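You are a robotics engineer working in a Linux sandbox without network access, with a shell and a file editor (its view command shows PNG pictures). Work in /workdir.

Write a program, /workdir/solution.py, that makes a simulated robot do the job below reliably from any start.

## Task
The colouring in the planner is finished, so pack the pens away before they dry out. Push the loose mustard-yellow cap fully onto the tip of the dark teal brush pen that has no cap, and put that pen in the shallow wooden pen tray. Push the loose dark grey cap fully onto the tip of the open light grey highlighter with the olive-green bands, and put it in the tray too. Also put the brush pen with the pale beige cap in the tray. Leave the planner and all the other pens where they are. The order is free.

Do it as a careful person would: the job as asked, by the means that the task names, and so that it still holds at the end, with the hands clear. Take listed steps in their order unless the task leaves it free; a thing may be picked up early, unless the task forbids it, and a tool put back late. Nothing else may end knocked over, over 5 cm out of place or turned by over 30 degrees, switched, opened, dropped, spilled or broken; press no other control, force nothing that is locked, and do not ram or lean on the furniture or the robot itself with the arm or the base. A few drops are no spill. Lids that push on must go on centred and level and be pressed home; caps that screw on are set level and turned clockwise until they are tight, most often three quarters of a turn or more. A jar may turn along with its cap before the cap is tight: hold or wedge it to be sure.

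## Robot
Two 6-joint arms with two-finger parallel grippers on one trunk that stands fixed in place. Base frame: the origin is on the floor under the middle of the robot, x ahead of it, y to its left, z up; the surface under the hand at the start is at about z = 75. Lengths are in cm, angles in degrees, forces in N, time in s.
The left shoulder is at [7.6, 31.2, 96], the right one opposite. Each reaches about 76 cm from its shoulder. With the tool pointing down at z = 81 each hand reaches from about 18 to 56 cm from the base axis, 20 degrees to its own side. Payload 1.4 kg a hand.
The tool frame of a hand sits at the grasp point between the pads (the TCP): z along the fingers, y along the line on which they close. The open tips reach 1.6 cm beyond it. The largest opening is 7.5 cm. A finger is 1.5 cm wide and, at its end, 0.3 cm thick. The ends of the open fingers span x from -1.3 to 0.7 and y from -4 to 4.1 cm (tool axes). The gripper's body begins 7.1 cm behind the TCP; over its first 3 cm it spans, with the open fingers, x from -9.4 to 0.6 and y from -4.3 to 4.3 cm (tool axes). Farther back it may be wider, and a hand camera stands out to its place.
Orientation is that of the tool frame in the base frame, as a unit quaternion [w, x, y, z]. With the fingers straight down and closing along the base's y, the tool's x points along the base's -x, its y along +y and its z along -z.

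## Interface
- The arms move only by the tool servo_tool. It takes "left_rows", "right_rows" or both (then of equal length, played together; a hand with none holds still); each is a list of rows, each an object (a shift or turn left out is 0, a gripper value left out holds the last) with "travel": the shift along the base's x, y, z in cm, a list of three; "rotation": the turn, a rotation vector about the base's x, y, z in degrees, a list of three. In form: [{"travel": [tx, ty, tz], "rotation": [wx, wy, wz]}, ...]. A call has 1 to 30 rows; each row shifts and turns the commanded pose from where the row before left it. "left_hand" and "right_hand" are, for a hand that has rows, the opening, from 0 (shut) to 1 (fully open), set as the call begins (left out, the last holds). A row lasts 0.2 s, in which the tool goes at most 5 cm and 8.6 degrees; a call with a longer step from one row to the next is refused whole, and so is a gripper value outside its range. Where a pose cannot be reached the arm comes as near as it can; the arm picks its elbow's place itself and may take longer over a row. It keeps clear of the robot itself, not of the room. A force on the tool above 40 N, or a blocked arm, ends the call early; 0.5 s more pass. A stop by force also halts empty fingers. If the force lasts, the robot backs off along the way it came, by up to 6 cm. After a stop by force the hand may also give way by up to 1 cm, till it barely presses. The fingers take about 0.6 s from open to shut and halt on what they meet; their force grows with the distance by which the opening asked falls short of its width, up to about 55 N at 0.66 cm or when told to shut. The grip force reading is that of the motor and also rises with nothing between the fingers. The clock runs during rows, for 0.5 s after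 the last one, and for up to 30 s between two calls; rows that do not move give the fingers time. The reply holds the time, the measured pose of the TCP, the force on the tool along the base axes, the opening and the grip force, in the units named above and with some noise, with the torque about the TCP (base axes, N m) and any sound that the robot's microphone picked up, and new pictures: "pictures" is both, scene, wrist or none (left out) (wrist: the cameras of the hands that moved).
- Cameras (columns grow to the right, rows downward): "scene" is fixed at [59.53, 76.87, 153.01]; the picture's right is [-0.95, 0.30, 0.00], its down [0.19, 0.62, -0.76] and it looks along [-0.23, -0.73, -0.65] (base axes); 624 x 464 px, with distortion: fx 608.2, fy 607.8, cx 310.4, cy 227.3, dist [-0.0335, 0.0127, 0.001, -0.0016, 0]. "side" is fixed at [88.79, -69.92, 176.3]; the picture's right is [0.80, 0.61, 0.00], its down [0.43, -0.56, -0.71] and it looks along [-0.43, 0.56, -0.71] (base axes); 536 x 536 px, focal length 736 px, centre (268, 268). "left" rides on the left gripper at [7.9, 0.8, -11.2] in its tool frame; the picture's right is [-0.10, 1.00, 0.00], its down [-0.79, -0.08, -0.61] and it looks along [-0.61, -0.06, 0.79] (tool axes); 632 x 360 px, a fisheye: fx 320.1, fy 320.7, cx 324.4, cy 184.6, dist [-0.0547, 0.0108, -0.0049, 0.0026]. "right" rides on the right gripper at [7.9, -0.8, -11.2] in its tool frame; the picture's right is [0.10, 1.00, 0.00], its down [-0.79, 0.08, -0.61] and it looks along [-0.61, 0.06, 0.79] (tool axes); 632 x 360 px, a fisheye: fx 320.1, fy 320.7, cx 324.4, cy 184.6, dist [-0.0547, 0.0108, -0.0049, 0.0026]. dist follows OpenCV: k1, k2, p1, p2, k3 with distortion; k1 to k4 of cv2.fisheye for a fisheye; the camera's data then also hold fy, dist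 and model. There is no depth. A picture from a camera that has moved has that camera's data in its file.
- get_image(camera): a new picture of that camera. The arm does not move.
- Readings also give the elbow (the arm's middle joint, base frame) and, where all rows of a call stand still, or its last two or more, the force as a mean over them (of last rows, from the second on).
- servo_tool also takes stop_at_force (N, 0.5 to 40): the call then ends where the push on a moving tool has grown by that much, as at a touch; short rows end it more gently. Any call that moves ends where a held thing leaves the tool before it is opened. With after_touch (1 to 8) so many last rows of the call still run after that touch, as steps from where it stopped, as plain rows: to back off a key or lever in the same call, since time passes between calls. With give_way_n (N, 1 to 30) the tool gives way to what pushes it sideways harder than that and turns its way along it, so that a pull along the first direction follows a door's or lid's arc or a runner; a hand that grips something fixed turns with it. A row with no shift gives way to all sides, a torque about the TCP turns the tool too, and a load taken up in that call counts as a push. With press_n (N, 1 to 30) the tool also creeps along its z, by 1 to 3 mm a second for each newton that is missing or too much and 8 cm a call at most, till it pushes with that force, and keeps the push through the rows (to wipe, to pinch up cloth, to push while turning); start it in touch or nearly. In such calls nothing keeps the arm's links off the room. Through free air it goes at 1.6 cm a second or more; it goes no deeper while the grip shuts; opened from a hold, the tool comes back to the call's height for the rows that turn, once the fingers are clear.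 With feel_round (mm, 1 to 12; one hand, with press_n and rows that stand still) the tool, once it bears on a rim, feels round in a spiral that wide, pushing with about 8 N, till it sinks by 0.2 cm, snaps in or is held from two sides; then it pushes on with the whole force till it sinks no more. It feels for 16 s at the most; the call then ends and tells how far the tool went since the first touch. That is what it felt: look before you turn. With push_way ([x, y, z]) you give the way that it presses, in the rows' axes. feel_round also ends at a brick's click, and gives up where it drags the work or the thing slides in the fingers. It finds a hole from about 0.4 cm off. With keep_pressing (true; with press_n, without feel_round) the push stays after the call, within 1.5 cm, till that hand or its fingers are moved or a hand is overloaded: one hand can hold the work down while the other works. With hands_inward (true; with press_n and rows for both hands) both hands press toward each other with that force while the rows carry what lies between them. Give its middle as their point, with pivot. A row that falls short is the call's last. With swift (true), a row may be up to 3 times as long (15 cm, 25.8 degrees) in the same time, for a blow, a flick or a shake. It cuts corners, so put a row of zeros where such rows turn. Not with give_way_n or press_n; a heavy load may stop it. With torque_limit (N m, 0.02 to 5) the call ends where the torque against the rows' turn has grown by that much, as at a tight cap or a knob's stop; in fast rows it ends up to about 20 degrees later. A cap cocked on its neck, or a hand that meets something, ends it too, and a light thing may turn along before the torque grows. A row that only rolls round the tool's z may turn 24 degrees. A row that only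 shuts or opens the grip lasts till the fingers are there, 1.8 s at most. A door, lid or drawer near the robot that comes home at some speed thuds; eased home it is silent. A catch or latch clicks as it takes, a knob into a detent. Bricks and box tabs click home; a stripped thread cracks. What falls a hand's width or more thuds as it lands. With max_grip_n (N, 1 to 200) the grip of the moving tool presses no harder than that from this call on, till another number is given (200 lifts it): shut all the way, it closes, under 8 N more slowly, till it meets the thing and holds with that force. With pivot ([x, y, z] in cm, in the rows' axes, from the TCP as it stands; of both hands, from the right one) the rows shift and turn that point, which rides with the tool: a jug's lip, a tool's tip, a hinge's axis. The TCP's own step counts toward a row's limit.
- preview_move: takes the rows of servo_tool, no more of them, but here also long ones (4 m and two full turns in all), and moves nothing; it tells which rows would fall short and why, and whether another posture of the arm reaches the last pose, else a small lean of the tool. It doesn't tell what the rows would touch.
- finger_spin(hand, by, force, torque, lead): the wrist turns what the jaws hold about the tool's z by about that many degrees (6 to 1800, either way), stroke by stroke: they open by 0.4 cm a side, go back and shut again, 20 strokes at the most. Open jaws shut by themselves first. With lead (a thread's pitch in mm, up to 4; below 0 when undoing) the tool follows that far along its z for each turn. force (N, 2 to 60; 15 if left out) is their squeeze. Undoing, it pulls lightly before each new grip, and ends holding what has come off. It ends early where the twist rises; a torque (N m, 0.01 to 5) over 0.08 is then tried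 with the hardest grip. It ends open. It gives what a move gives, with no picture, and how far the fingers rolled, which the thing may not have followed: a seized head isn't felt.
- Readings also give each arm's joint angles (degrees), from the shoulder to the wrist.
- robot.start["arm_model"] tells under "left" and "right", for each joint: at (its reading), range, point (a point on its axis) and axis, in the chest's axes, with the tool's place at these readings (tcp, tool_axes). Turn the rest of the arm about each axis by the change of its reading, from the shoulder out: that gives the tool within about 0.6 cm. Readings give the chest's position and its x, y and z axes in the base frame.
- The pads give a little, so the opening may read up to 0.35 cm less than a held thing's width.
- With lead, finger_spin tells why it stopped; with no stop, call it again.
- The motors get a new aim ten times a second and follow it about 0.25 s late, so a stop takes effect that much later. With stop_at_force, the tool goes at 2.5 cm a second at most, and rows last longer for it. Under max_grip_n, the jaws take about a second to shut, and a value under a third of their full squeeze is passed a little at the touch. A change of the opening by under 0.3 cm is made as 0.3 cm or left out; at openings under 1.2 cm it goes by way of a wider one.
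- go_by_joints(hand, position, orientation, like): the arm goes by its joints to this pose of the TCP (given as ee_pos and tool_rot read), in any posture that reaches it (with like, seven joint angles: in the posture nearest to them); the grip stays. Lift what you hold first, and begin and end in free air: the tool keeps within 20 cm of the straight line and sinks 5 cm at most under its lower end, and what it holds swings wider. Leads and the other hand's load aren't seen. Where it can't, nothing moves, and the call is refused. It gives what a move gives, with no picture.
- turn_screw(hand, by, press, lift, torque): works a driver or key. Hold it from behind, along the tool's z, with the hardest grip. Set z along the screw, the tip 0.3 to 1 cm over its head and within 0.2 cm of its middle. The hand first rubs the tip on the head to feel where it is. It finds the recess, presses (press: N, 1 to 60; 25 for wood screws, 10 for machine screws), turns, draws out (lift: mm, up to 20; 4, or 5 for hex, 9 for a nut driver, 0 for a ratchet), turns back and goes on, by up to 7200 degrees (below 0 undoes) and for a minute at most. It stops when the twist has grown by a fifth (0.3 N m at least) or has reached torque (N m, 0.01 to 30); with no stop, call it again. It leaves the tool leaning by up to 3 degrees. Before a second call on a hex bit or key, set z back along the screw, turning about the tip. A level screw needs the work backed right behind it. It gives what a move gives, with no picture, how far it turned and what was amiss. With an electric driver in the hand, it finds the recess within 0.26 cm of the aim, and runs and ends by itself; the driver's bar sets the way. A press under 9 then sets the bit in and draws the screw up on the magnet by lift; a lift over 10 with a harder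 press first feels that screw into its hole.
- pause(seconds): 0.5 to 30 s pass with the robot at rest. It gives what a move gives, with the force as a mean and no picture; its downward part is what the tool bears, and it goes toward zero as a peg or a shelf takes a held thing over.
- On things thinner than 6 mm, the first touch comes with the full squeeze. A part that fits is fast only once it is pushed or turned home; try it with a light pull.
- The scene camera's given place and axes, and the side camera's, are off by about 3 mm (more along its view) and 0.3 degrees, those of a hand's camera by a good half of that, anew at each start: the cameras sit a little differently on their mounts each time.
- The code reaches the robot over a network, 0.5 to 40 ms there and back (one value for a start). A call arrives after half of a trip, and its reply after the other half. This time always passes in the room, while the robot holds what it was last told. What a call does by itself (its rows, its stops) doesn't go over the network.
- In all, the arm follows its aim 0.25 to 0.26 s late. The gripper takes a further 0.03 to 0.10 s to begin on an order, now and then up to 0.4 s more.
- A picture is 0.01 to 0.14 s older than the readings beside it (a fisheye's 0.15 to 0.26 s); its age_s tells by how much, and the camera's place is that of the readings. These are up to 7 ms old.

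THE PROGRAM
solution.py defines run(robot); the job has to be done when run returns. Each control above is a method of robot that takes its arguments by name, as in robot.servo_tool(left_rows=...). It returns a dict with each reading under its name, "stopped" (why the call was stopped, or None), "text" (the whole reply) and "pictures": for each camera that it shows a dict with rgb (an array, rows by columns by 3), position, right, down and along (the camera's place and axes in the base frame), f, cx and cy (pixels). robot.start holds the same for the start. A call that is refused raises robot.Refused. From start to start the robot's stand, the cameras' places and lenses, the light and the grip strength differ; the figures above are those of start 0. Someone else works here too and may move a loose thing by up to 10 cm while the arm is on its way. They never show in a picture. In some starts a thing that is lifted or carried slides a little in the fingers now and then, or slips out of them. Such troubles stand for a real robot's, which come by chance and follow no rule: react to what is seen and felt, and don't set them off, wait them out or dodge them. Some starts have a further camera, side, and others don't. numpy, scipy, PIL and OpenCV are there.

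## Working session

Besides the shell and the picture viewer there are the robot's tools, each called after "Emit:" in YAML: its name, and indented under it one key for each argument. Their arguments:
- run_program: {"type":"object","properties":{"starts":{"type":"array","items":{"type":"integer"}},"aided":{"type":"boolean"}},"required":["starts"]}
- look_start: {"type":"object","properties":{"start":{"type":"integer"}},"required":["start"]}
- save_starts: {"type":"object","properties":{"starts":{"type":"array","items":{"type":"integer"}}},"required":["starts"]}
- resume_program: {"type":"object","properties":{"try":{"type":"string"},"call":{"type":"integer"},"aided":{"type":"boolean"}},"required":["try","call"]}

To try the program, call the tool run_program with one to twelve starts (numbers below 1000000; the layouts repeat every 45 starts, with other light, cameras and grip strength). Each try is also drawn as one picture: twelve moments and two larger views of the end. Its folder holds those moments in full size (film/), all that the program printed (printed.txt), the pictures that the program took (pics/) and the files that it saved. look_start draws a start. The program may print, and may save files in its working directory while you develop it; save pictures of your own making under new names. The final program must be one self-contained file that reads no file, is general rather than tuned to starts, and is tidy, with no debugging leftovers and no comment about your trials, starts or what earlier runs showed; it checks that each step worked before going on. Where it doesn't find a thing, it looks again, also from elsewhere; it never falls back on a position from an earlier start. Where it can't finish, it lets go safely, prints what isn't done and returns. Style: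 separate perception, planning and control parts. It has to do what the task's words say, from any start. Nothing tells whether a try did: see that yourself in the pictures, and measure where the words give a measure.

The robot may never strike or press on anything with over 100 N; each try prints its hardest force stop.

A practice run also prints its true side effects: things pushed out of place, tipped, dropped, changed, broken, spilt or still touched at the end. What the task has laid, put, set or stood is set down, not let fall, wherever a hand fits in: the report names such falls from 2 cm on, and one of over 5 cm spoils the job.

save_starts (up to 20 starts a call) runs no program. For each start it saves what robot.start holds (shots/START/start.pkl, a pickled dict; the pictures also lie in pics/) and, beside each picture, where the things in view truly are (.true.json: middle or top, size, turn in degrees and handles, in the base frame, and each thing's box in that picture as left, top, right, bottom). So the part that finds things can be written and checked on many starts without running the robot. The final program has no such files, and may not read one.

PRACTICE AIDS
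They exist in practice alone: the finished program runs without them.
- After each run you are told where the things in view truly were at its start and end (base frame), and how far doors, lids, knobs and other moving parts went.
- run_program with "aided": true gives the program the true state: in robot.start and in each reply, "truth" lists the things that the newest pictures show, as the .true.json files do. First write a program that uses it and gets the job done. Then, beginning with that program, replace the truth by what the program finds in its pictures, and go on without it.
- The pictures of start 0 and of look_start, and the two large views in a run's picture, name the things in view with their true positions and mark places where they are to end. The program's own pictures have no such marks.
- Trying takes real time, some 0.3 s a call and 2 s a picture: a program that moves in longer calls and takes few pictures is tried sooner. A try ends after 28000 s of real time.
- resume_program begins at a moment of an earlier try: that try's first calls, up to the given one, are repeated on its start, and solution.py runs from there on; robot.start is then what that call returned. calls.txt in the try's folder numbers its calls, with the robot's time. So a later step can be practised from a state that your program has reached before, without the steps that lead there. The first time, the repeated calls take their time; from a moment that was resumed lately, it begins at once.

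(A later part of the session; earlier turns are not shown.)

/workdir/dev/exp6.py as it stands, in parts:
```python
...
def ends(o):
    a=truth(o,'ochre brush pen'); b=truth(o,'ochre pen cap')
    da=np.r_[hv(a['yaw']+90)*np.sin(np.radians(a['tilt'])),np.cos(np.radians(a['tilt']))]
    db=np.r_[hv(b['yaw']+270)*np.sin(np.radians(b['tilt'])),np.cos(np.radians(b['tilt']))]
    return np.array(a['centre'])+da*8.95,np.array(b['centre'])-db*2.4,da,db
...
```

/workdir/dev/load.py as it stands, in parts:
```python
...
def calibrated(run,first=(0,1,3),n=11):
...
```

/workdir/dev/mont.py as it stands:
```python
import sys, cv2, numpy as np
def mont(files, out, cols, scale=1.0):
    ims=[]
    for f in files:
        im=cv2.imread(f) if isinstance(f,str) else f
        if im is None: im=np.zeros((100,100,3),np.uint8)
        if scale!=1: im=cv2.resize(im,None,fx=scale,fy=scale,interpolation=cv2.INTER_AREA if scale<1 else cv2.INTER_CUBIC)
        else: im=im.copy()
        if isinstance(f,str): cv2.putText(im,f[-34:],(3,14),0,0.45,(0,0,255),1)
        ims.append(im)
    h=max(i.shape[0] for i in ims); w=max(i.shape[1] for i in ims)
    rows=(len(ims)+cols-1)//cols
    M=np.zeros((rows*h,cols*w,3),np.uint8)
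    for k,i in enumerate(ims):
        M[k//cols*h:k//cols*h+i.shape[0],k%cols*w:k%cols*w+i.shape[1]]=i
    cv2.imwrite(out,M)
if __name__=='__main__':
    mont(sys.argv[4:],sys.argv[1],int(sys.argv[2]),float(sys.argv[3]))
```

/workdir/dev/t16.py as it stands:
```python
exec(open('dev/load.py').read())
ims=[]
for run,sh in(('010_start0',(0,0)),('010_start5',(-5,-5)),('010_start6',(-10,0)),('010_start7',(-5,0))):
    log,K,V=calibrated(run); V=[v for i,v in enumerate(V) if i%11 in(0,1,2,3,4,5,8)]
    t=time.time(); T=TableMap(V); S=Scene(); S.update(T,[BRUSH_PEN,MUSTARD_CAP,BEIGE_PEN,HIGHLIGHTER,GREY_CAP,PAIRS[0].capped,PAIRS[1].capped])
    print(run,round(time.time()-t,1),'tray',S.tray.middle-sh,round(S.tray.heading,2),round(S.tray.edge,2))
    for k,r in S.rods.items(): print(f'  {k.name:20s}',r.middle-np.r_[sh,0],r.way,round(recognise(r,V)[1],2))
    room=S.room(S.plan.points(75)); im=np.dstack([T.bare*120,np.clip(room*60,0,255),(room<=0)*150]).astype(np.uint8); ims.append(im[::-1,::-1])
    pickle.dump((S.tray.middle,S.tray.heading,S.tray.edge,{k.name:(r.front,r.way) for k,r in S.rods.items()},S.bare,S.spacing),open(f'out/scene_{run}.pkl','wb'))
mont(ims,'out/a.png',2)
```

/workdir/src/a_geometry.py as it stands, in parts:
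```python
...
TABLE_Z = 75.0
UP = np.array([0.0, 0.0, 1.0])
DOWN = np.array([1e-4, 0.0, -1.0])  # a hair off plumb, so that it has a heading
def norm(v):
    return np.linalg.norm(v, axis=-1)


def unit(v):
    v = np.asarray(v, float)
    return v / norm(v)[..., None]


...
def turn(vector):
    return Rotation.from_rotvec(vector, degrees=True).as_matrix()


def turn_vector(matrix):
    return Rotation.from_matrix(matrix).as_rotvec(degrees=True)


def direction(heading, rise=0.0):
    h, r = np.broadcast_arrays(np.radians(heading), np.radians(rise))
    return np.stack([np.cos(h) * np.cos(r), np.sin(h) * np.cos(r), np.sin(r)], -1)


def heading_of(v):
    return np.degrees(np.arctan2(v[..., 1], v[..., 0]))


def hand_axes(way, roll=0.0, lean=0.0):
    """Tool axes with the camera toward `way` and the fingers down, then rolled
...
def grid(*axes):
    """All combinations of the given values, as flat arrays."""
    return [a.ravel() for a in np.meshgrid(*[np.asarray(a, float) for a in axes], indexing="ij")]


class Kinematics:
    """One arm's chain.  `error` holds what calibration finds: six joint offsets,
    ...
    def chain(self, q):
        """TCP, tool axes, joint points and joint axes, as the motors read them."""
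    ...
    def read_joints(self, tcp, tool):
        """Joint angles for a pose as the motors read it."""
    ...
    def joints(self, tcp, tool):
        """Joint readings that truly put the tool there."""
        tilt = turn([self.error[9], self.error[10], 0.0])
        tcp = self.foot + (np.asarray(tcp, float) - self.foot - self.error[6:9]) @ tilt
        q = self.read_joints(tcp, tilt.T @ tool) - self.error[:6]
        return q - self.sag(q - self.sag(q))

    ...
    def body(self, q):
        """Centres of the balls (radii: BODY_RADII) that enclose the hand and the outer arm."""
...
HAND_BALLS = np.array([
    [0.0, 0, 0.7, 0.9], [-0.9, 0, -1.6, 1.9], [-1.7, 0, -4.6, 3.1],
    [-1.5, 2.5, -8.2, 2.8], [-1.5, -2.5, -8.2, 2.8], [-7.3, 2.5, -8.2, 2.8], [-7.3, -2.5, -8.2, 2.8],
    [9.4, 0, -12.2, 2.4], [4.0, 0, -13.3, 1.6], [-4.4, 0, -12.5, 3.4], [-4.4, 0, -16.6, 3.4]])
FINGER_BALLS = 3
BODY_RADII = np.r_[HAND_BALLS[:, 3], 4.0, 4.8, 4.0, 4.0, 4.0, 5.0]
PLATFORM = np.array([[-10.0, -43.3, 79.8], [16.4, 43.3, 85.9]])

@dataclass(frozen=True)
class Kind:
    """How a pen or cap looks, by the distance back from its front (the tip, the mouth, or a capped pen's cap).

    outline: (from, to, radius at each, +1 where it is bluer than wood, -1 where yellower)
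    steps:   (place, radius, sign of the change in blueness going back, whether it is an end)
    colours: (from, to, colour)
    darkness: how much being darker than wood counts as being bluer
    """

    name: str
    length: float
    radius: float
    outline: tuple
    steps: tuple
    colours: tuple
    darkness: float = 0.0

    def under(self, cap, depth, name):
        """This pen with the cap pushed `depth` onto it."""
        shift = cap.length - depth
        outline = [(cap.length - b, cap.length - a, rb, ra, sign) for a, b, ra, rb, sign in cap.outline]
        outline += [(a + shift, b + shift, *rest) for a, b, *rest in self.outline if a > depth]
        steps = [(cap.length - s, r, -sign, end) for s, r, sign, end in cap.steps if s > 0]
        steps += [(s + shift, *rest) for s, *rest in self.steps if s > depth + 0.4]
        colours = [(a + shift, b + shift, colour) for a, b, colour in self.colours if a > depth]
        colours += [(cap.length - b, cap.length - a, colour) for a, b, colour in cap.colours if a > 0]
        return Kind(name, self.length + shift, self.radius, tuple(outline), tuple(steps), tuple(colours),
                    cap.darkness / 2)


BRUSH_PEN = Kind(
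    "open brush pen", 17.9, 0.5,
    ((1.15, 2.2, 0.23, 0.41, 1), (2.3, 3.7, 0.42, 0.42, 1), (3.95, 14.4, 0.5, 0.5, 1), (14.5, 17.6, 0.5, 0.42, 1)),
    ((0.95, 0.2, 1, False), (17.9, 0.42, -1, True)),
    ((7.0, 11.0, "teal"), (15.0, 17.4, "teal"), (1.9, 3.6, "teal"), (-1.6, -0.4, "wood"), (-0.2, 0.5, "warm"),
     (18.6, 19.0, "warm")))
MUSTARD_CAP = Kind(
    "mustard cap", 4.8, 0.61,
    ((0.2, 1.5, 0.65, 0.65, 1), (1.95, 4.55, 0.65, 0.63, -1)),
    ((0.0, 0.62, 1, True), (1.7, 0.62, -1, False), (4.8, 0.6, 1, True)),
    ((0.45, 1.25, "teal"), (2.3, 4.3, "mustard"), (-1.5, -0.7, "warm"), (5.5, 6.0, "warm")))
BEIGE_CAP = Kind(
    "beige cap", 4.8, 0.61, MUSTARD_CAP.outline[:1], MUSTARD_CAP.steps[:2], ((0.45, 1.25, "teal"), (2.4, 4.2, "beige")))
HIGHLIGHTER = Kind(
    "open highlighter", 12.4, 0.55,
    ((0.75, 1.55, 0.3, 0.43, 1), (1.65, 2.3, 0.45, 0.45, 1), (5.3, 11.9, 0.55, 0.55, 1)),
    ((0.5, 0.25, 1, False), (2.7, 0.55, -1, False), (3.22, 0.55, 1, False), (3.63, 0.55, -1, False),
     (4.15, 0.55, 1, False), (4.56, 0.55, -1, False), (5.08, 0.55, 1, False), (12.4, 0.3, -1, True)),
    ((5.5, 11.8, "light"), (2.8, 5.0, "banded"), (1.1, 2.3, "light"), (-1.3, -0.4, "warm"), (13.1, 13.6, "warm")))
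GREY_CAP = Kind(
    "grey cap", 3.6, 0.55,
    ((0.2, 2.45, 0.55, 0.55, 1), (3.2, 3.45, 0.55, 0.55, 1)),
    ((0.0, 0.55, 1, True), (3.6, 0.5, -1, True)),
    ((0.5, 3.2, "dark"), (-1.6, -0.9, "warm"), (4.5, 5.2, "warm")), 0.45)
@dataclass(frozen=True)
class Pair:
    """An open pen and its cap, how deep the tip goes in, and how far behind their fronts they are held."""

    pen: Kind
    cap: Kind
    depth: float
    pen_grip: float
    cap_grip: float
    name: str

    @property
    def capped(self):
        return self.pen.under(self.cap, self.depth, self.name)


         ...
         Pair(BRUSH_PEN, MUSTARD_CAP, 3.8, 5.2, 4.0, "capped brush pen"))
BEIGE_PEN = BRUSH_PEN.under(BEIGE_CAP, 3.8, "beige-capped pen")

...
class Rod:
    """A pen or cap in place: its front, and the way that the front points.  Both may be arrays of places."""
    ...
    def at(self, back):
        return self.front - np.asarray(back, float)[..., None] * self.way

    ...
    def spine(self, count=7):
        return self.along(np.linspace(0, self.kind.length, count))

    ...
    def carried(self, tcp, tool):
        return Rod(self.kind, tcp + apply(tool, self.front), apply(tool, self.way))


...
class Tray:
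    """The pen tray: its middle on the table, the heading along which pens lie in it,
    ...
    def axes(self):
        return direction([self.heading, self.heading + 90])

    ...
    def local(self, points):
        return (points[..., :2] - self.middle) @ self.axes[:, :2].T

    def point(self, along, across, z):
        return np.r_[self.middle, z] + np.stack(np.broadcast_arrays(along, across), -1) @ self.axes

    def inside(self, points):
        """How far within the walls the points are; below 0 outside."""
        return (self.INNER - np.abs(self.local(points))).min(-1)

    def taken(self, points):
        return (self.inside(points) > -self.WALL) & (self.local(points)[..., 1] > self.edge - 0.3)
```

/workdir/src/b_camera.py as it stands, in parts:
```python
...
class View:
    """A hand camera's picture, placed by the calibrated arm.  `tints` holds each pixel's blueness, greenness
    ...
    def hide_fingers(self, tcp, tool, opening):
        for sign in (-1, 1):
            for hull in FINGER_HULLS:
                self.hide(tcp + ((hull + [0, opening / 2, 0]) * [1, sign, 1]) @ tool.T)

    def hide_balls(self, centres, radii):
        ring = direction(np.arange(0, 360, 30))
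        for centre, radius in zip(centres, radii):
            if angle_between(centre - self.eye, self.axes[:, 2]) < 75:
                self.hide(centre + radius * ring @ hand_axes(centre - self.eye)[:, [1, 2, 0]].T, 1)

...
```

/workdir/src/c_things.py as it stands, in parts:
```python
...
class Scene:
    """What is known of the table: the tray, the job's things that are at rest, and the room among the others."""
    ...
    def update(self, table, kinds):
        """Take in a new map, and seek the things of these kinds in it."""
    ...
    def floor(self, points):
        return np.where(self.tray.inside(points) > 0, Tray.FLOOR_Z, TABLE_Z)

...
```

```bash
cd /workdir; cat > src/d_planning.py <<'EOF'


# ======================================================================
# Planning
# ======================================================================

HOVER = 4.3
CLEAR_Z = TABLE_Z + 4.4
TIP_X, TIP_Z = 0.72, 1.57
PICK_ROLLS = np.array([-10.0, 0.0, 10.0])
PUT_ROLLS = np.array([-15.0, -8.0, 0.0, 8.0, 15.0])
REGRIP_COST = 4.0


def holding_pose(held, rod, roll):
    """The TCP and tool axes that bring a rod in the hand to this place, with the hand rolled about it."""
    fingers = unit(UP - held.way * held.way[2])
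    tool = hand_axes(rod.way, roll) @ np.array([held.way, np.cross(fingers, held.way), fingers])
    return rod.front - tool @ held.front, tool


def pad_place(held):
    """How far behind its front the pads hold a rod."""
    return (held.front - UP) @ held.way


def to_base(tcp, tool, points):
    return tcp[..., None, :] + points @ np.swapaxes(tool, -1, -2)


def fingertips(tcp, tool, opening):
    return to_base(tcp, tool, np.transpose(grid([-TIP_X, TIP_X], np.array([-1, 1]) * (opening / 2 + 0.15), [TIP_Z])))


def lowest(tcp, tool, held, opening):
    """The height of the lowest point of a hand and its load."""
    low = (to_base(tcp, tool, HAND_BALLS[:, :3])[..., 2] - HAND_BALLS[:, 3]).min(-1)
    low = np.minimum(low, fingertips(tcp, tool, opening)[..., 2].min(-1))
    return low if held is None else np.minimum(low, held.carried(tcp, tool).spine(2)[..., 2].min(-1) - held.kind.radius)


def figure(kin, q, held):
    """Centres and radii of balls round an arm and its load."""
    if held is None:
        return kin.body(q), BODY_RADII
    return np.concatenate([kin.body(q), held.carried(*kin.pose(q)).spine(9)], -2), np.r_[BODY_RADII, np.full(9, 0.8)]


def gap_between(centres, radii, others, other_radii):
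    gaps = norm(centres[..., :, None, :] - others[..., None, :, :]) - radii[:, None] - other_radii
    return gaps.min((-1, -2))


def gap_to_room(scene, centres, radii, ignoring=None):
    """How far balls stay from the robot's platform and from caps that stand upright."""
    gaps = norm(np.maximum(np.maximum(PLATFORM[0] - centres, centres - PLATFORM[1]), 0))
    for rod in scene.rods.values():
        if rod.standing and rod.kind is not ignoring:
            gaps = np.minimum(gaps, norm(centres - rod.at(rod.kind.length - 0.5)) - 1.2)
    return (gaps - radii).min(-1)


def penalty(value, least, weight):
    """A cost that rises as a margin shrinks, and is endless below the least one allowed."""
    return np.where(value > least, weight / np.maximum(value, least), np.inf)


def posture_cost(scene, kin, tcp, tool, ignoring):
    """How near each pose comes to the arm's limits and to the room; endless if it cannot be taken."""
    margin = np.minimum(kin.margin(kin.joints(tcp, tool)), kin.margin(kin.joints(tcp + HOVER * UP, tool)))
    cost, fine = np.full(margin.shape, np.inf), margin > 3
    balls = HAND_BALLS[FINGER_BALLS:]
    centres = to_base(tcp[fine], tool[fine], balls[:, :3])
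    above = (centres[..., 2] - balls[:, 3]).min(-1) - Tray.RIM_Z
    beside = np.minimum(*[gap_to_room(scene, centres + lift * UP, balls[:, 3], ignoring) for lift in (0, HOVER)])
    cost[fine] = penalty(margin[fine], 3, 8) + penalty(np.minimum(above, beside), 0.6, 1)
    return cost


def reach(scene, kin, held, places, rolls):
    """For a rod in the hand and each of an array of resting places: the cost, the TCP and the tool axes."""
    if places.standing:
        rolls = np.arange(-180.0, 180, 10)
    tcp, tool = holding_pose(held, Rod(held.kind, places.front[:, None], places.way[:, None]), rolls)
    cost = posture_cost(scene, kin, tcp, tool, held.kind) + (0 if places.standing else (rolls / 15) ** 2)
    best = np.arange(len(cost)), cost.argmin(1)
    return cost[best] + penalty(scene.room(places.at(pad_place(held)), held.kind), 1.25, 1), tcp[best], tool[best]


def as_array(rod):
    return Rod(rod.kind, rod.front[None], rod.way[None])


def resting_places(scene, kind, middles, ways):
    """Places for a lying rod, and the least room along each."""
    middles = middles * [1, 1, 0] + (scene.floor(middles) + kind.radius)[:, None] * UP
    places = Rod(kind, middles + ways * kind.length / 2, ways)
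    return places, scene.room(places.spine(int(kind.length) + 1), kind).min(1)


def staging_places(scene, kind):
    """Free places at which to put a thing down for another grip, and a cost for each."""
    x, y, heading = grid(np.arange(20, 52, 2), np.arange(-38, 39, 2), np.arange(0, 360, 20))
    if kind is GREY_CAP and kind in scene.upright:
        x, y = grid(np.arange(20, 52, 2), np.arange(-38, 39, 2))
        places = Rod(kind, np.c_[x, y, np.full(len(x), TABLE_Z)], np.tile(DOWN, (len(x), 1)))
        room = np.where(scene.tray.inside(places.front) < 0, scene.room(places.front, kind) - 1.5, 0)
    else:
        places, room = resting_places(scene, kind, np.c_[x, y, 0 * x], direction(heading))
    free = room > 1.7
    return Rod(kind, places.front[free], places.way[free]), 3 / np.minimum(room[free], 4)


def tray_places(scene, kind):
    """Free places for a pen in the tray, and a cost for each that spreads three pens evenly."""
    tray, wall = scene.tray, -Tray.INNER[1]
    slots = wall + (tray.edge - wall) * np.array([0.22, 0.5, 0.78])
    slack = np.clip(Tray.INNER[0] - kind.length / 2 - 1.5, 0, 2)
    along, across, sense = grid(np.unique([-slack, 0, slack]), np.linspace(slots[0] - 0.7, slots[2] + 0.7, 21), [-1, 1])
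    places, _ = resting_places(scene, kind, tray.point(along, across, 0), sense[:, None] * tray.axes[0])
    room = scene.room(places.along(np.linspace(2.5, kind.length - 2.5, 7)), kind).min(1)
    return places, penalty(room, 0.9, 1) + 3 * np.abs(across[:, None] - slots).min(1) + 0.1 * np.abs(along)


@dataclass
class Hold:
    """A way to take a thing: the arm, the thing's place in the hand, and whether it suits pushing a cap on."""

    arm: object
    held: Rod
    lean: float
    for_capping: bool


def holds_for(arms, kind, upright):
    """The holds worth trying.  For capping, the front must point to the camera's side of the hand."""
    for arm in arms:
        if upright:
            for lean in (50, 60):
                way = direction(0, lean)
                yield Hold(arm, Rod(kind, 0.8 * UP + kind.grip * way, way), lean - 50, True)
            continue
        backs = {kind.grip, kind.length / 2} | ({0.7 * kind.length} if kind.length > 10 else set())
        for back, sense, lean in zip(*grid(sorted(backs), [1, -1], [-33, -24, -12, 0, 12])):
            way = direction(0, lean)
            depth = TIP_Z + (TIP_X * abs(way[2]) - kind.radius) / way[0]
            yield Hold(arm, Rod(kind, depth * UP + back * sense * way, sense * way), lean, back == kind.grip and sense > 0)


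@dataclass
class Step:
    """The next hold for a thing.  With `onward`, the cost from each staging place, it is to be put down again."""

    cost: float
    hold: Hold
    onward: np.ndarray = None


class Routes:
    """What it costs to take a resting thing with each hold, where it is and at each place where it could be put."""

    def __init__(self, scene, arms, rod):
        self.scene, self.holds = scene, list(holds_for(arms, rod.kind, rod.standing))
        self.places, self.place_cost = staging_places(scene, rod.kind, rod.standing)
        self.now = self.costs(as_array(rod))[:, 0] + [(hold.lean / 30) ** 2 for hold in self.holds]
        self.staged = None

    def costs(self, places):
        return np.array([reach(self.scene, hold.arm.kin, hold.held, places, PICK_ROLLS)[0] for hold in self.holds])

    def best(self, wish):
        """The first step of the cheapest route to a hold, each of which `wish` gives a cost."""
        goal = value = np.array([wish(hold) for hold in self.holds])
        onward = None
        if (self.now + goal).min() > REGRIP_COST + 2 and len(self.place_cost):
            if self.staged is None:
                self.staged = self.costs(self.places)
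            leaning = np.array([(hold.lean / 30) ** 2 for hold in self.holds])
            for _ in range(2):
                onward = (self.staged + (value + leaning)[:, None]).min(0) + self.place_cost + REGRIP_COST
                value = np.minimum(goal, (self.staged + onward).min(1))
        best = (self.now + value).argmin()
        return Step(self.now[best] + value[best], self.holds[best], None if value[best] == goal[best] else onward)


MEETING_ROLLS = np.arange(-70.0, 71, 10)
PUSH = 15.0


@dataclass
class Meeting:
    """Where pen and cap are brought together: the cap's mouth, the pen's direction, and both hands' rolls."""

    mouth: np.ndarray
    way: np.ndarray
    rolls: tuple

    def pose(self, held, role, depth):
        """The pose of the pen's hand (role 0) or the cap's (1), with the front `depth` beyond the meeting point."""
        way = self.way * (1 - 2 * role)
        return holding_pose(held, Rod(held.kind, self.mouth + depth * way, way), self.rolls[role])


def pushing_cost(scene, arm, meeting, role, depth):
    """The cost of each of an array of meeting places for one arm: its limits, the strain of the push,
    the height, and whether its camera sees the meeting against bare wood."""
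    kin, way = arm.kin, meeting.way * (1 - 2 * role)
    tcp, tool = meeting.pose(arm.held, role, depth)
    q = kin.joints(tcp, tool)
    cost = np.full(q.shape[:-1], np.inf)
    fine = (kin.margin(q) > 5) & (kin.margin(kin.joints(tcp - (depth + 3) * way, tool)) > 4)
    tcp, tool, q = tcp[fine], tool[fine], q[fine]
    way, mouth = (np.broadcast_to(v, fine.shape + (3,))[fine] for v in (way, meeting.mouth))
    strain = kin.strain(q, PUSH * way, mouth)
    eye = tcp + tool @ [7.9, 0, -11.2]
    rays = mouth[:, None] + np.array([-3.0, -1, 1, 3])[:, None] * way[:, None] - eye[:, None]
    behind = eye[:, None] + rays * (TABLE_Z - eye[:, None, 2:]) / np.minimum(rays[..., 2:], -1e-3)
    cost[fine] = (posture_cost(scene, kin, tcp, tool, None) + penalty(kin.margin(q + 1.3 * strain), 1, 4)
                  + penalty(lowest(tcp, tool, arm.held, 3.0) - Tray.RIM_Z, 0.8, 0.5)
                  + (np.abs(strain).max(-1) / 13) ** 4 + np.clip(1.5 - scene.room(behind), 0, 1.5).sum(-1))
    return cost


def plan_meetings(scene, arms, pair):
    """Meetings for the pen's arm and the cap's arm, the best first."""
    x, y, z, heading, rise = grid(np.arange(22, 47, 3), np.arange(-30, 31, 3), TABLE_Z + np.array([4.6, 7]),
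                                  np.arange(0, 360, 15), [-15, 0, 15])
    free = scene.room(np.c_[x, y, z]) > 2.5
    mouths, ways = np.c_[x, y, z][free], direction(heading, rise)[free]
    depths = pair.depth, 0.0
    everywhere = Meeting(mouths[:, None], ways[:, None], (MEETING_ROLLS,) * 2)
    costs = [pushing_cost(scene, arm, everywhere, role, depths[role]) for role, arm in enumerate(arms)]

    sample = Meeting(np.zeros(3), direction(0), (MEETING_ROLLS[:, None], MEETING_ROLLS[None]))
    hands = [to_base(*sample.pose(arm.held, role, depths[role]), HAND_BALLS[:, :3]) for role, arm in enumerate(arms)]
    apart = np.abs(MEETING_ROLLS[:, None] + MEETING_ROLLS)
    together = penalty(gap_between(hands[0], HAND_BALLS[:, 3], hands[1], HAND_BALLS[:, 3]), 0.3, 1)
    together += np.where(apart >= 50, ((apart - 90) / 25) ** 2, np.inf)

    usable = np.flatnonzero(np.isfinite(costs[0].min(1) + costs[1].min(1)))
    total = costs[0][usable, :, None] + costs[1][usable, None] + together + 0.3 * (mouths[usable, 2] - TABLE_Z)[:, None, None]
    for index in np.argsort(total, axis=None)[:3000]:
        place, first, second = np.unravel_index(index, total.shape)
        meeting = Meeting(mouths[usable[place]], ways[usable[place]], (MEETING_ROLLS[first], MEETING_ROLLS[second]))
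        if np.isfinite(total.flat[index]) and arms_stay_apart(arms, meeting, depths):
            yield meeting


def arms_stay_apart(arms, meeting, depths):
    """Whether the arms keep clear of each other at a meeting, and so do the poses that they aim for in the push."""
    bodies = []
    for role, arm in enumerate(arms):
        q = arm.kin.joints(*meeting.pose(arm.held, role, depths[role]))
        strain = arm.kin.strain(q, PUSH * meeting.way * (1 - 2 * role), meeting.mouth)
        bodies.append(arm.kin.body(q + np.array([0, 0.6, 1.2])[:, None] * strain)[:, FINGER_BALLS:])
    radii = BODY_RADII[FINGER_BALLS:]
    return (gap_between(bodies[0], radii, bodies[1], radii) > [1.0, 0.0, -0.5]).all()


DETOURS = sorted(np.transpose(grid([0, 3, 6, 10, -4], [0, 2.5, 6, 11], [0, 6, 12])), key=lambda d: np.abs(d) @ [1, 2, 1])


def plan_path(scene, arm, other, goal):
    """Joint angles that lead an arm to `goal` above the things on the table, or None.  The joints turn evenly,
    on a detour outward, upward or to the arm's own side where something is in the way."""
    kin = arm.kin
    length = max(np.abs(goal - arm.q).max() / 6, norm(kin.pose(goal)[0] - arm.pose[0]) / 2.5)
    share = np.linspace(0, 1, int(length) + 3)[:, None]
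    plain, tool = kin.pose(arm.q + share * (goal - arm.q))
    ways = np.stack(np.broadcast_arrays(unit((plain - kin.foot) * [1, 1, 0]), UP, [0, arm.sign, 0]), -1)
    obstacle = figure(other.kin, other.q, other.held)
    for detour in DETOURS:
        tcp = plain + np.sin(np.pi * share) * (ways @ detour)
        tcp[:, 2] += np.maximum(CLEAR_Z - lowest(tcp, tool, arm.held, arm.opening), 0)
        path = kin.joints(tcp, tool)
        balls = figure(kin, path, arm.held)
        slack = np.array([gap_to_room(scene, *balls) - 1.2, gap_between(*balls, *obstacle) - 2.5, kin.margin(path) / 3 - 1])
        if (slack.min(1) >= np.minimum(slack[:, [0, -1]].min(1) - 0.1, 0)).all():
            return np.vstack([path, goal])
    return None
EOF
python3 - <<'EOF'
p='/workdir/src/d_planning.py'; s=open(p).read()
s=s.replace('''def staging_places(scene, kind):''','''def staging_places(scene, kind, upright):''')
s=s.replace('''    x, y, heading = grid(np.arange(20, 52, 2), np.arange(-38, 39, 2), np.arange(0, 360, 20))
    if kind is GREY_CAP and kind in scene.upright:
        x, y = grid(np.arange(20, 52, 2), np.arange(-38, 39, 2))
''','''    x, y, heading = grid(np.arange(20, 52, 2), np.arange(-38, 39, 2), [0] if upright else np.arange(0, 360, 20))
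    if upright:
''')
open(p,'w').write(s)
p='/workdir/src/a_geometry.py'; s=open(p).read()
s=s.replace('''    radius: float
    outline''','''    radius: float
    grip: float
    outline''')
s=s.replace('''    outline: (from, to, radius''','''    grip:    where the pads hold it best
    outline: (from, to, radius''')
s=s.replace('"open brush pen", 17.9, 0.5,','"open brush pen", 17.9, 0.5, 5.2,').replace('"mustard cap", 4.8, 0.61,','"mustard cap", 4.8, 0.61, 4.0,').replace('"beige cap", 4.8, 0.61, MUSTARD_CAP.outline[:1], MUSTARD_CAP.steps[:2], ((','"beige cap", 4.8, 0.61, 4.0, MUSTARD_CAP.outline[:1], MUSTARD_CAP.steps[:2],\n    ((')
s=s.replace('"open highlighter", 12.4, 0.55,','"open highlighter", 12.4, 0.55, 5.0,').replace('"grey cap", 3.6, 0.55,','"grey cap", 3.6, 0.55, 2.75,')
s=s.replace('''Kind(name, self.length + shift, self.radius, tuple(outline), tuple(steps), tuple(colours),
                    cap.darkness / 2)''','''Kind(name, self.length + shift, self.radius, self.grip + shift, tuple(outline), tuple(steps),
                    tuple(colours), cap.darkness / 2)''')
a=s.index('@dataclass(frozen=True)\nclass Pair'); b=s.index('BEIGE_PEN =')
s=s[:a]+'''class Pair:
    """An open pen, its cap, how deep the tip goes in, and the two as one."""

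    def __init__(self, pen, cap, depth, name):
        self.pen, self.cap, self.depth = pen, cap, depth
        self.capped = pen.under(cap, depth, name)


PAIRS = (Pair(HIGHLIGHTER, GREY_CAP, 2.4, "capped highlighter"), Pair(BRUSH_PEN, MUSTARD_CAP, 3.8, "capped brush pen"))
'''+s[b:]
s=s.replace('@dataclass(frozen=True)\nclass Kind','@dataclass(eq=False)\nclass Kind')
open(p,'w').write(s)
EOF
cat > src/e_control.py <<'EOF'


# ======================================================================
# Control
# ======================================================================

FULL_OPENING = 7.5
DEAD_BAND = np.array([0.25, 0.55, 0.35, 0.3, 0.35, 0.33])  # by which friction keeps each joint behind its aim


class Trouble(Exception):
    """A step did not work out; the table has to be looked at again."""


class Arm:
    """One arm: its measured joint angles `q`, its commanded ones `aim`, and the rod that it holds, in tool axes."""

    def __init__(self, start, side):
        self.side, self.sign = side, 1 if side == "left" else -1
        self.kin, self.held = Kinematics(start, side), None
        self.read(start)
        self.aim = self.q

    def read(self, reply):
        tool = Rotation.from_quat(np.roll(reply[self.side + "_tool_rot"], -1)).as_matrix()
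        self.q = self.kin.read_joints(np.array(reply[self.side + "_ee_pos"]), tool)
        self.opening = reply[self.side + "_grip_width"]

    @property
    def pose(self):
        return self.kin.pose(self.q)

    @property
    def load(self):
        return self.held.carried(*self.pose)

    def rows(self, path, pace=np.inf, swing=7.5):
        """Servo rows that take the commanded pose through these joint angles, each within a pace and a swing."""
        tcps, tools, _, _ = self.kin.chain(np.vstack([self.aim, path]))
        rows = []
        for shift, spin in zip(np.diff(tcps, axis=0), turn_vector(tools[1:] @ np.swapaxes(tools[:-1], 1, 2))):
            count = int(max(norm(shift) / pace, norm(spin) / swing)) + 1
            rows += [{"travel": (shift / count).tolist(), "rotation": (spin / count).tolist()}] * count
        return rows


class Rig:
    """Both arms' motions and cameras."""

    def __init__(self, robot, scene):
        self.robot, self.scene = robot, scene
        self.arms = Arm(robot.start, "left"), Arm(robot.start, "right")

    def other(self, arm):
        return self.arms[arm is self.arms[0]]

    def read(self, reply):
        for arm in self.arms:
            arm.read(reply)
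        return reply

    def play(self, paths, pace=3.5, rest=2, opening=None):
        """Run the arms' commanded poses along their paths together.  Gives what was heard meanwhile."""
        rows = {arm: arm.rows(path, pace) for arm, path in paths.items()}
        total, heard = max(map(len, rows.values())) + rest, ""
        for first in range(0, total, 30):
            call = {arm.side + "_rows": (own + [{}] * total)[first:min(first + 30, total)] for arm, own in rows.items()}
            if opening is not None:
                call.update({arm.side + "_hand": opening / FULL_OPENING for arm in paths})
            try:
                reply = self.read(self.robot.servo_tool(**call))
            except self.robot.Refused as refusal:
                reply = {"stopped": str(refusal)}
            heard += str(reply.get("heard") or "")
            if reply["stopped"]:
                for arm in paths:
                    arm.aim = arm.q
                raise Trouble(f"a move was stopped: {reply['stopped']}")
        for arm, path in paths.items():
            arm.aim = path[-1]
        return heard

    def check_grips(self):
        """Make sure that whatever is meant to be held still is."""
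        lost = [arm for arm in self.arms if arm.held and not -0.45 < arm.opening - 2 * arm.held.kind.radius < 0.55]
        names = " and the ".join(arm.held.kind.name for arm in lost)
        for arm in lost:
            arm.held = None
        if lost:
            raise Trouble(f"the {names} is not between the fingers")

    def set_fingers(self, arm, opening):
        self.play({arm: [arm.aim]}, rest=3, opening=opening)

    def travel(self, arm, tcp, tool, opening=None):
        """Bring a hand to a pose over the things on the table."""
        goal = arm.kin.joints(tcp, tool)
        path = plan_path(self.scene, arm, self.other(arm), goal) if arm.kin.margin(goal) > 0 else None
        if path is None:
            raise Trouble(f"the {arm.side} hand has no free way")
        self.play({arm: path}, opening=opening)
        arm.aim = np.clip(arm.aim, arm.q - 2 * DEAD_BAND, arm.q + 2 * DEAD_BAND)
        self.check_grips()
        if np.abs(arm.q - goal).max() > 5:
            raise Trouble(f"the {arm.side} hand fell short")

    def glide(self, arm, tcp, tool, tries=1, tolerance=0.06, opening=None):
        """Move a hand straight to a pose, aiming each joint beyond its friction.  Gives how far off it ends."""
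        way, extra = np.zeros(6), np.zeros(6)
        for _ in range(tries):
            start, attitude = arm.pose
            share = np.linspace(0, 1, int(norm(tcp - start) / 0.8) + 2)[:, None]
            path = arm.kin.joints(start + share * (tcp - start), turn(share * turn_vector(tool @ attitude.T)) @ attitude)
            if arm.kin.margin(path[-1]) < 0:
                raise Trouble(f"the {arm.side} hand is at the end of its reach")
            change = path[-1] - arm.q
            extra = np.where(np.sign(change) == way, np.minimum(extra + np.abs(change), DEAD_BAND), 0)
            way = np.sign(change) * (np.abs(change) > 0.04)
            aims = path + way * (0.9 * DEAD_BAND + extra)
            self.play({arm: np.vstack([aims, aims[-1], aims[-1], path[-1]])}, rest=0, opening=opening)
            self.check_grips()
            if norm(arm.pose[0] - tcp) < tolerance:
                break
        return arm.pose[0] - tcp

    def shift(self, arm, by, opening=None):
        tcp, tool = arm.pose
        return self.glide(arm, tcp + by, tool, opening=opening)

    def stand_by(self, arm):
        """Take a hand out of the other's way, to its own side; a load stays low over the table."""
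        tcp, tool = np.array([31.0, 42.0 * arm.sign, TABLE_Z + 18]), hand_axes(direction(180 + 10 * arm.sign))
        if arm.held:
            tcp[2] += CLEAR_Z - lowest(tcp, tool, arm.held, arm.opening)
        if norm(arm.pose[0] - tcp) > 2:
            self.travel(arm, tcp, tool)

    def look(self, arm):
        """A new view from a hand's camera, with the other arm masked."""
        picture = self.read(self.robot.get_image(camera=arm.side))["pictures"][arm.side]
        view, other = View(picture, arm.kin, arm.q, arm.opening), self.other(arm)
        view.hide_fingers(*other.pose, other.opening)
        view.hide_balls(other.kin.body(other.q)[FINGER_BALLS:], BODY_RADII[FINGER_BALLS:])
        return view

    def would_reach(self, paths):
        """Whether the servo would follow these paths to their ends."""
        rows = {arm.side + "_rows": arm.rows(path, swing=170) for arm, path in paths.items()}
        return "would fall short" not in self.robot.preview_move(**rows)["text"]
EOF
cat > dev/fake.py <<'EOF'
exec(open('/workdir/dev/load.py').read())
KINDS={k.name:k for k in(BRUSH_PEN,MUSTARD_CAP,BEIGE_PEN,HIGHLIGHTER,GREY_CAP,PAIRS[0].capped,PAIRS[1].capped)}
def scene_of(run):
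    m,h,e,R,bare,sp=pickle.load(open(f'/workdir/out/scene_{run}.pkl','rb'))
    S=Scene(); S.tray=Tray(m,h,e); S.rods={KINDS[n]:Rod(KINDS[n],*v) for n,v in R.items()}; S.bare=bare; S.spacing=sp
    log,K,V=calibrated(run); A=[Arm(log[0][2],s) for s in K]
    for a in A: a.kin.error=K[a.side].error
    return S,A
EOF
python3 dev/t16.py >/dev/null
cat > dev/t20.py <<'EOF'
exec(open('dev/fake.py').read())
def show(st): h=st.hold; return f'{st.cost:.1f} {h.arm.side} back {pad_place(h.held):.1f} sense {np.sign(h.held.way[0])} lean {h.lean} stage {st.onward is not None}'
for run in('010_start0','010_start5','010_start6','010_start7'):
    S,A=scene_of(run); print(run)
    def stage(kind,R,st):
        c,tcp,tool=reach(S,st.hold.arm.kin,st.hold.held,R.places,PUT_ROLLS); i=(c+st.onward).argmin()
        S.rods[kind]=Rod(kind,R.places.front[i],R.places.way[i]); print('    staged',kind.name,S.rods[kind].middle,heading_of(R.places.way[i]).round(),c[i].round(1))
    for pair in PAIRS:
        while True:
            t=time.time(); R=[Routes(S,A,S.rods[k]) for k in(pair.pen,pair.cap)]
            opts=[[r.best(lambda h:0 if h.for_capping and h.arm is a else np.inf) for r,a in zip(R,arms)] for arms in(A,A[::-1])]
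            for o in opts: print('  ',pair.pen.name,[show(s) for s in o],round(time.time()-t,1),len(R[0].place_cost))
            o=min(opts,key=lambda o:o[0].cost+o[1].cost); todo=[i for i in(0,1) if o[i].onward is not None]
            if not todo: break
            stage((pair.pen,pair.cap)[todo[0]],R[todo[0]],o[todo[0]])
        arms=[s.hold.arm for s in o]
        for s in o: s.hold.arm.held=s.hold.held; del S.rods[s.hold.held.kind]
        t=time.time(); M=next(plan_meetings(S,arms,pair),None); print('    meeting',M and (M.mouth,heading_of(M.way).round(),M.way[2].round(2),M.rolls),round(time.time()-t,1))
        for role,a in enumerate(arms):
            q=a.kin.joints(*M.pose(a.held,role,(pair.depth,0)[role])); print('      ',a.side,q.round(),a.kin.strain(q,15*M.way*(1-2*role),M.mouth).round(1))
        h=arms[0].held; held=Rod(pair.capped,h.front+(pair.cap.length-pair.depth)*h.way,h.way); P,pc=tray_places(S,pair.capped)
        c=reach(S,arms[0].kin,held,P,PUT_ROLLS)[0]+pc; i=c.argmin(); S.rods[pair.capped]=Rod(pair.capped,P.front[i],P.way[i]); print('    tray',c[i].round(1),S.tray.local(S.rods[pair.capped].middle),P.way[i])
        for a in A: a.held=None
    P,pc=tray_places(S,BEIGE_PEN); R=Routes(S,A,S.rods[BEIGE_PEN]); print('   beige',show(R.best(lambda h:(reach(S,h.arm.kin,h.held,P,PUT_ROLLS)[0]+pc).min())))
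EOF
python3 dev/t20.py
```

```text
010_start0
   open highlighter ['6.8 right back 5.0 sense 1.0 lean 0.0 stage True', '0.6 right back 2.6 sense 1.0 lean 10 stage False'] 2.0 3051
   open highlighter ['0.5 right back 5.0 sense 1.0 lean 0.0 stage False', '6.6 right back 2.6 sense 1.0 lean 10 stage True'] 2.0 3051
    staged grey cap [34.  20.  76.8] 0.0 0.6
   open highlighter ['6.8 right back 5.0 sense 1.0 lean 0.0 stage True', '0.7 right back 2.6 sense 1.0 lean 0 stage False'] 1.7 3187
   open highlighter ['0.5 right back 5.0 sense 1.0 lean 0.0 stage False', '0.7 left back 2.6 sense 1.0 lean 10 stage False'] 1.7 3187
    meeting (array([37., -9., 82.]), np.float64(150.0), np.float64(0.26), (np.float64(-30.0), np.float64(-70.0))) 1.6
       right [ 11.  32. 111.  25.  56.  53.] [  3.5   0.2   2.3  12.7 -11.5  -0.1]
       left [ 55.  40. 142. -67.  84. -95.] [-1.9  0.  -2.4 -1.5  4.6  0.3]
    tray 0.8 [-0.  -7.1] [-1. -0. -0.]
   open brush pen ['6.9 left back 12.6 sense -1.0 lean -12.0 stage True', '7.2 left back 4.0 sense -1.0 lean 0.0 stage True'] 3.5 2900
   open brush pen ['7.5 left back 12.7 sense -1.0 lean -24.0 stage True', '6.5 left back 4.0 sense -1.0 lean 0.0 stage True'] 3.5 2900
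    staged open brush pen [ 32.  -24.   75.5] -60.0 0.7
   open brush pen ['7.2 right back 5.2 sense -1.0 lean 12.0 stage True', '7.2 left back 4.0 sense -1.0 lean 0.0 stage True'] 2.9 2900
   open brush pen ['0.8 right back 5.2 sense 1.0 lean 0.0 stage False', '6.5 left back 4.0 sense -1.0 lean 0.0 stage True'] 2.9 2900
    staged mustard cap [34.   24.   75.61] -100.0 0.5
   open brush pen ['7.3 right back 12.5 sense 1.0 lean 0.0 stage True', '2.5 right back 3.8 sense 1.0 lean -33.0 stage False'] 1.8 2808
   open brush pen ['0.8 right back 5.2 sense 1.0 lean 0.0 stage False', '0.5 left back 4.0 sense 1.0 lean 0.0 stage False'] 1.8 2808
    meeting (array([ 37., -30.,  82.]), np.float64(-165.0), np.float64(-0.26), (np.float64(-40.0), np.float64(-50.0))) 1.5
       right [-18.  38.  98.  58.  48. -38.] [-0.8  2.   3.4 12.9 10.7 -0.3]
       left [ 70.  62.  72.  -4.  94. -97.] [-6.8 -1.9 -1.4 -5.4 14.6  0.2]
    tray 1.3 [-0.   -9.86] [-1. -0. -0.]
   beige 3.4 left back 13.4 sense -1.0 lean -24.0 stage False
010_start5
   open highlighter ['6.7 right back 8.7 sense 1.0 lean 0.0 stage True', '0.9 right back 2.6 sense 1.0 lean 10 stage False'] 2.3 3706
   open highlighter ['0.5 right back 5.0 sense 1.0 lean 0.0 stage False', '6.8 right back 2.6 sense 1.0 lean 10 stage True'] 2.3 3706
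    staged grey cap [30.  16.  76.8] 0.0 0.5
   open highlighter ['7.2 right back 5.0 sense 1.0 lean 0.0 stage True', '0.6 right back 2.6 sense 1.0 lean 10 stage False'] 1.9 3692
   open highlighter ['0.5 right back 5.0 sense 1.0 lean 0.0 stage False', '0.7 left back 2.6 sense 1.0 lean 10 stage False'] 1.9 3692
    meeting (array([ 34., -12.,  82.]), np.float64(135.0), np.float64(0.26), (np.float64(-10.0), np.float64(-70.0))) 1.7
       right [ 14.  28. 112.  38.  74.  59.] [  3.4  -0.1   1.5  10.  -12.9  -0.1]
       left [  53.   39.  141.  -63.   67. -106.] [-1.  -0.1 -2.7 -2.4  4.7  0.3]
    tray 0.8 [-0.   -7.15] [-1.  0. -0.]
   open brush pen ['6.6 left back 12.5 sense -1.0 lean 0.0 stage True', '6.7 left back 2.4 sense -1.0 lean 0.0 stage True'] 3.7 3220
   open brush pen ['7.3 left back 12.5 sense -1.0 lean 0.0 stage True', '6.3 left back 4.0 sense -1.0 lean 0.0 stage True'] 3.7 3220
    staged open brush pen [34.  38.  75.5] 100.0 0.5
   open brush pen ['0.6 left back 5.2 sense 1.0 lean 0.0 stage False', '6.7 left back 2.4 sense -1.0 lean 0.0 stage True'] 3.7 3220
   open brush pen ['6.8 left back 5.2 sense -1.0 lean 0.0 stage True', '6.3 left back 2.4 sense -1.0 lean 0.0 stage True'] 3.7 3220
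    staged mustard cap [32.   14.   75.61] -20.0 0.6
   open brush pen ['0.6 left back 5.2 sense 1.0 lean 0.0 stage False', '0.9 right back 4.0 sense 1.0 lean 0.0 stage False'] 3.8 3540
   open brush pen ['7.3 left back 5.2 sense -1.0 lean 0.0 stage True', '6.3 left back 2.4 sense -1.0 lean 0.0 stage True'] 3.8 3540
    meeting (array([ 31. , -27. ,  79.6]), np.float64(0.0), np.float64(0.0), (np.float64(-30.0), np.float64(-60.0))) 1.8
       left [  67.   59.   63.   32.   76. -107.] [-6.1 -0.7 -1.3 -7.4 14.4  0.6]
       right [-19.  50. 102.  60.  38. -37.] [ 0.3  1.7  3.4 11.9  8.6 -0.6]
    tray 1.7 [-0.   -4.42] [-1.  0. -0.]
   beige 3.7 left back 6.4 sense -1.0 lean -33.0 stage False
010_start6
   open highlighter ['7.2 right back 8.7 sense 1.0 lean 0.0 stage True', '0.9 right back 2.6 sense 1.0 lean 10 stage False'] 2.0 3809
   open highlighter ['0.7 right back 5.0 sense 1.0 lean 12.0 stage False', '7.0 right back 2.6 sense 1.0 lean 10 stage True'] 2.0 3809
    staged grey cap [44.  12.  76.8] 0.0 0.6
   open highlighter ['7.2 right back 8.7 sense 1.0 lean 0.0 stage True', '0.7 right back 2.6 sense 1.0 lean 0 stage False'] 2.1 3925
   open highlighter ['0.7 right back 5.0 sense 1.0 lean 12.0 stage False', '0.6 left back 2.6 sense 1.0 lean 10 stage False'] 2.1 3925
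    meeting (array([ 34., -27.,  82.]), np.float64(60.0), np.float64(0.26), (np.float64(20.0), np.float64(70.0))) 1.9
       right [-24.  27. 123.  50.  63.  88.] [  2.4  -0.8  -0.7   0.  -14.   -0.1]
       left [ 49.  62.  81. -24.  55.  86.] [ 5.5  1.2  0.1  0.9 -3.9  0. ]
    tray 0.9 [ 0.  -7.1] [-1.    0.01 -0.  ]
   open brush pen ['6.7 left back 12.5 sense -1.0 lean 0.0 stage True', '7.4 left back 4.0 sense -1.0 lean 0.0 stage True'] 3.8 3280
   open brush pen ['7.6 left back 12.5 sense -1.0 lean 0.0 stage True', '6.7 left back 4.0 sense -1.0 lean 0.0 stage True'] 3.8 3280
    staged open brush pen [40.  26.  75.5] 80.0 0.6
   open brush pen ['0.7 left back 5.2 sense 1.0 lean 0.0 stage False', '7.4 left back 4.0 sense -1.0 lean 0.0 stage True'] 3.7 3280
   open brush pen ['7.2 left back 5.2 sense -1.0 lean 0.0 stage True', '6.7 left back 4.0 sense -1.0 lean 0.0 stage True'] 3.7 3280
    staged mustard cap [ 30.   -18.    75.61] -160.0 1.1
   open brush pen ['0.6 left back 5.2 sense 1.0 lean 0.0 stage False', '0.6 right back 4.0 sense 1.0 lean 0.0 stage False'] 1.6 3326
   open brush pen ['7.1 left back 5.2 sense -1.0 lean 0.0 stage True', '1.4 left back 4.0 sense 1.0 lean 0.0 stage False'] 1.6 3326
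    meeting (array([ 31. , -27. ,  79.6]), np.float64(0.0), np.float64(0.0), (np.float64(-30.0), np.float64(-60.0))) 2.3
       left [  68.   60.   62.   31.   80. -105.] [-6.1 -0.7 -1.2 -7.1 14.4 -0.2]
       right [-19.  50. 100.  62.  36. -38.] [ 0.3  1.7  3.4 12.1  8.8  0.1]
    tray 2.2 [-0.   -4.34] [-1.    0.01 -0.  ]
   beige 3.2 left back 13.2 sense -1.0 lean 0.0 stage False
010_start7
   open highlighter ['7.0 right back 6.2 sense 1.0 lean 0.0 stage True', '0.9 right back 2.6 sense 1.0 lean 10 stage False'] 2.0 3746
   open highlighter ['0.5 right back 5.0 sense 1.0 lean 0.0 stage False', '6.9 right back 2.6 sense 1.0 lean 10 stage True'] 2.0 3746
    staged grey cap [32.  20.  76.8] 0.0 0.6
   open highlighter ['7.0 right back 6.2 sense 1.0 lean 0.0 stage True', '0.7 right back 2.6 sense 1.0 lean 0 stage False'] 2.1 3737
   open highlighter ['0.5 right back 5.0 sense 1.0 lean 0.0 stage False', '0.7 left back 2.6 sense 1.0 lean 10 stage False'] 2.1 3737
    meeting (array([46., -6., 82.]), np.float64(150.0), np.float64(0.26), (np.float64(-30.0), np.float64(-70.0))) 1.8
       right [13. 52. 76. 43. 56. 53.] [  4.2  -0.1   1.7  12.4 -11.3  -0.2]
       left [  40.   41.  134.  -61.   70. -108.] [-1.2  0.  -2.5 -2.2  4.3  0. ]
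    tray 0.8 [-0.  -7.1] [-1. -0. -0.]
   open brush pen ['6.8 left back 12.5 sense -1.0 lean 0.0 stage True', '7.2 left back 4.0 sense -1.0 lean 0.0 stage True'] 3.7 3262
   open brush pen ['7.5 left back 12.7 sense -1.0 lean -24.0 stage True', '6.5 left back 4.0 sense -1.0 lean 0.0 stage True'] 3.7 3262
    staged open brush pen [ 28.  -26.   75.5] -80.0 0.7
   open brush pen ['7.3 right back 5.2 sense -1.0 lean 0.0 stage True', '7.2 left back 4.0 sense -1.0 lean 0.0 stage True'] 3.5 3262
   open brush pen ['0.8 right back 5.2 sense 1.0 lean 0.0 stage False', '6.5 left back 4.0 sense -1.0 lean 0.0 stage True'] 3.5 3262
    staged mustard cap [36.   38.   75.61] -80.0 0.6
   open brush pen ['7.3 right back 5.2 sense -1.0 lean 0.0 stage True', '7.0 left back 4.0 sense 1.0 lean 0.0 stage True'] 3.7 3238
   open brush pen ['0.8 right back 5.2 sense 1.0 lean 0.0 stage False', '0.5 left back 4.0 sense 1.0 lean 0.0 stage False'] 3.7 3238
    meeting (array([34., 27., 82.]), np.float64(-15.0), np.float64(0.26), (np.float64(40.0), np.float64(50.0))) 2.1
       right [  70.   56.   75.    9.   95. -101.] [-6.5 -1.8 -1.4 -5.1 14.3  1.1]
       left [-14.  41.  97.  63.  40. -45.] [-0.5  2.   3.3 11.5 11.   0.2]
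    tray 1.5 [-0.   -9.86] [-1. -0. -0.]
   beige 3.0 left back 6.3 sense -1.0 lean -24.0 stage False
```

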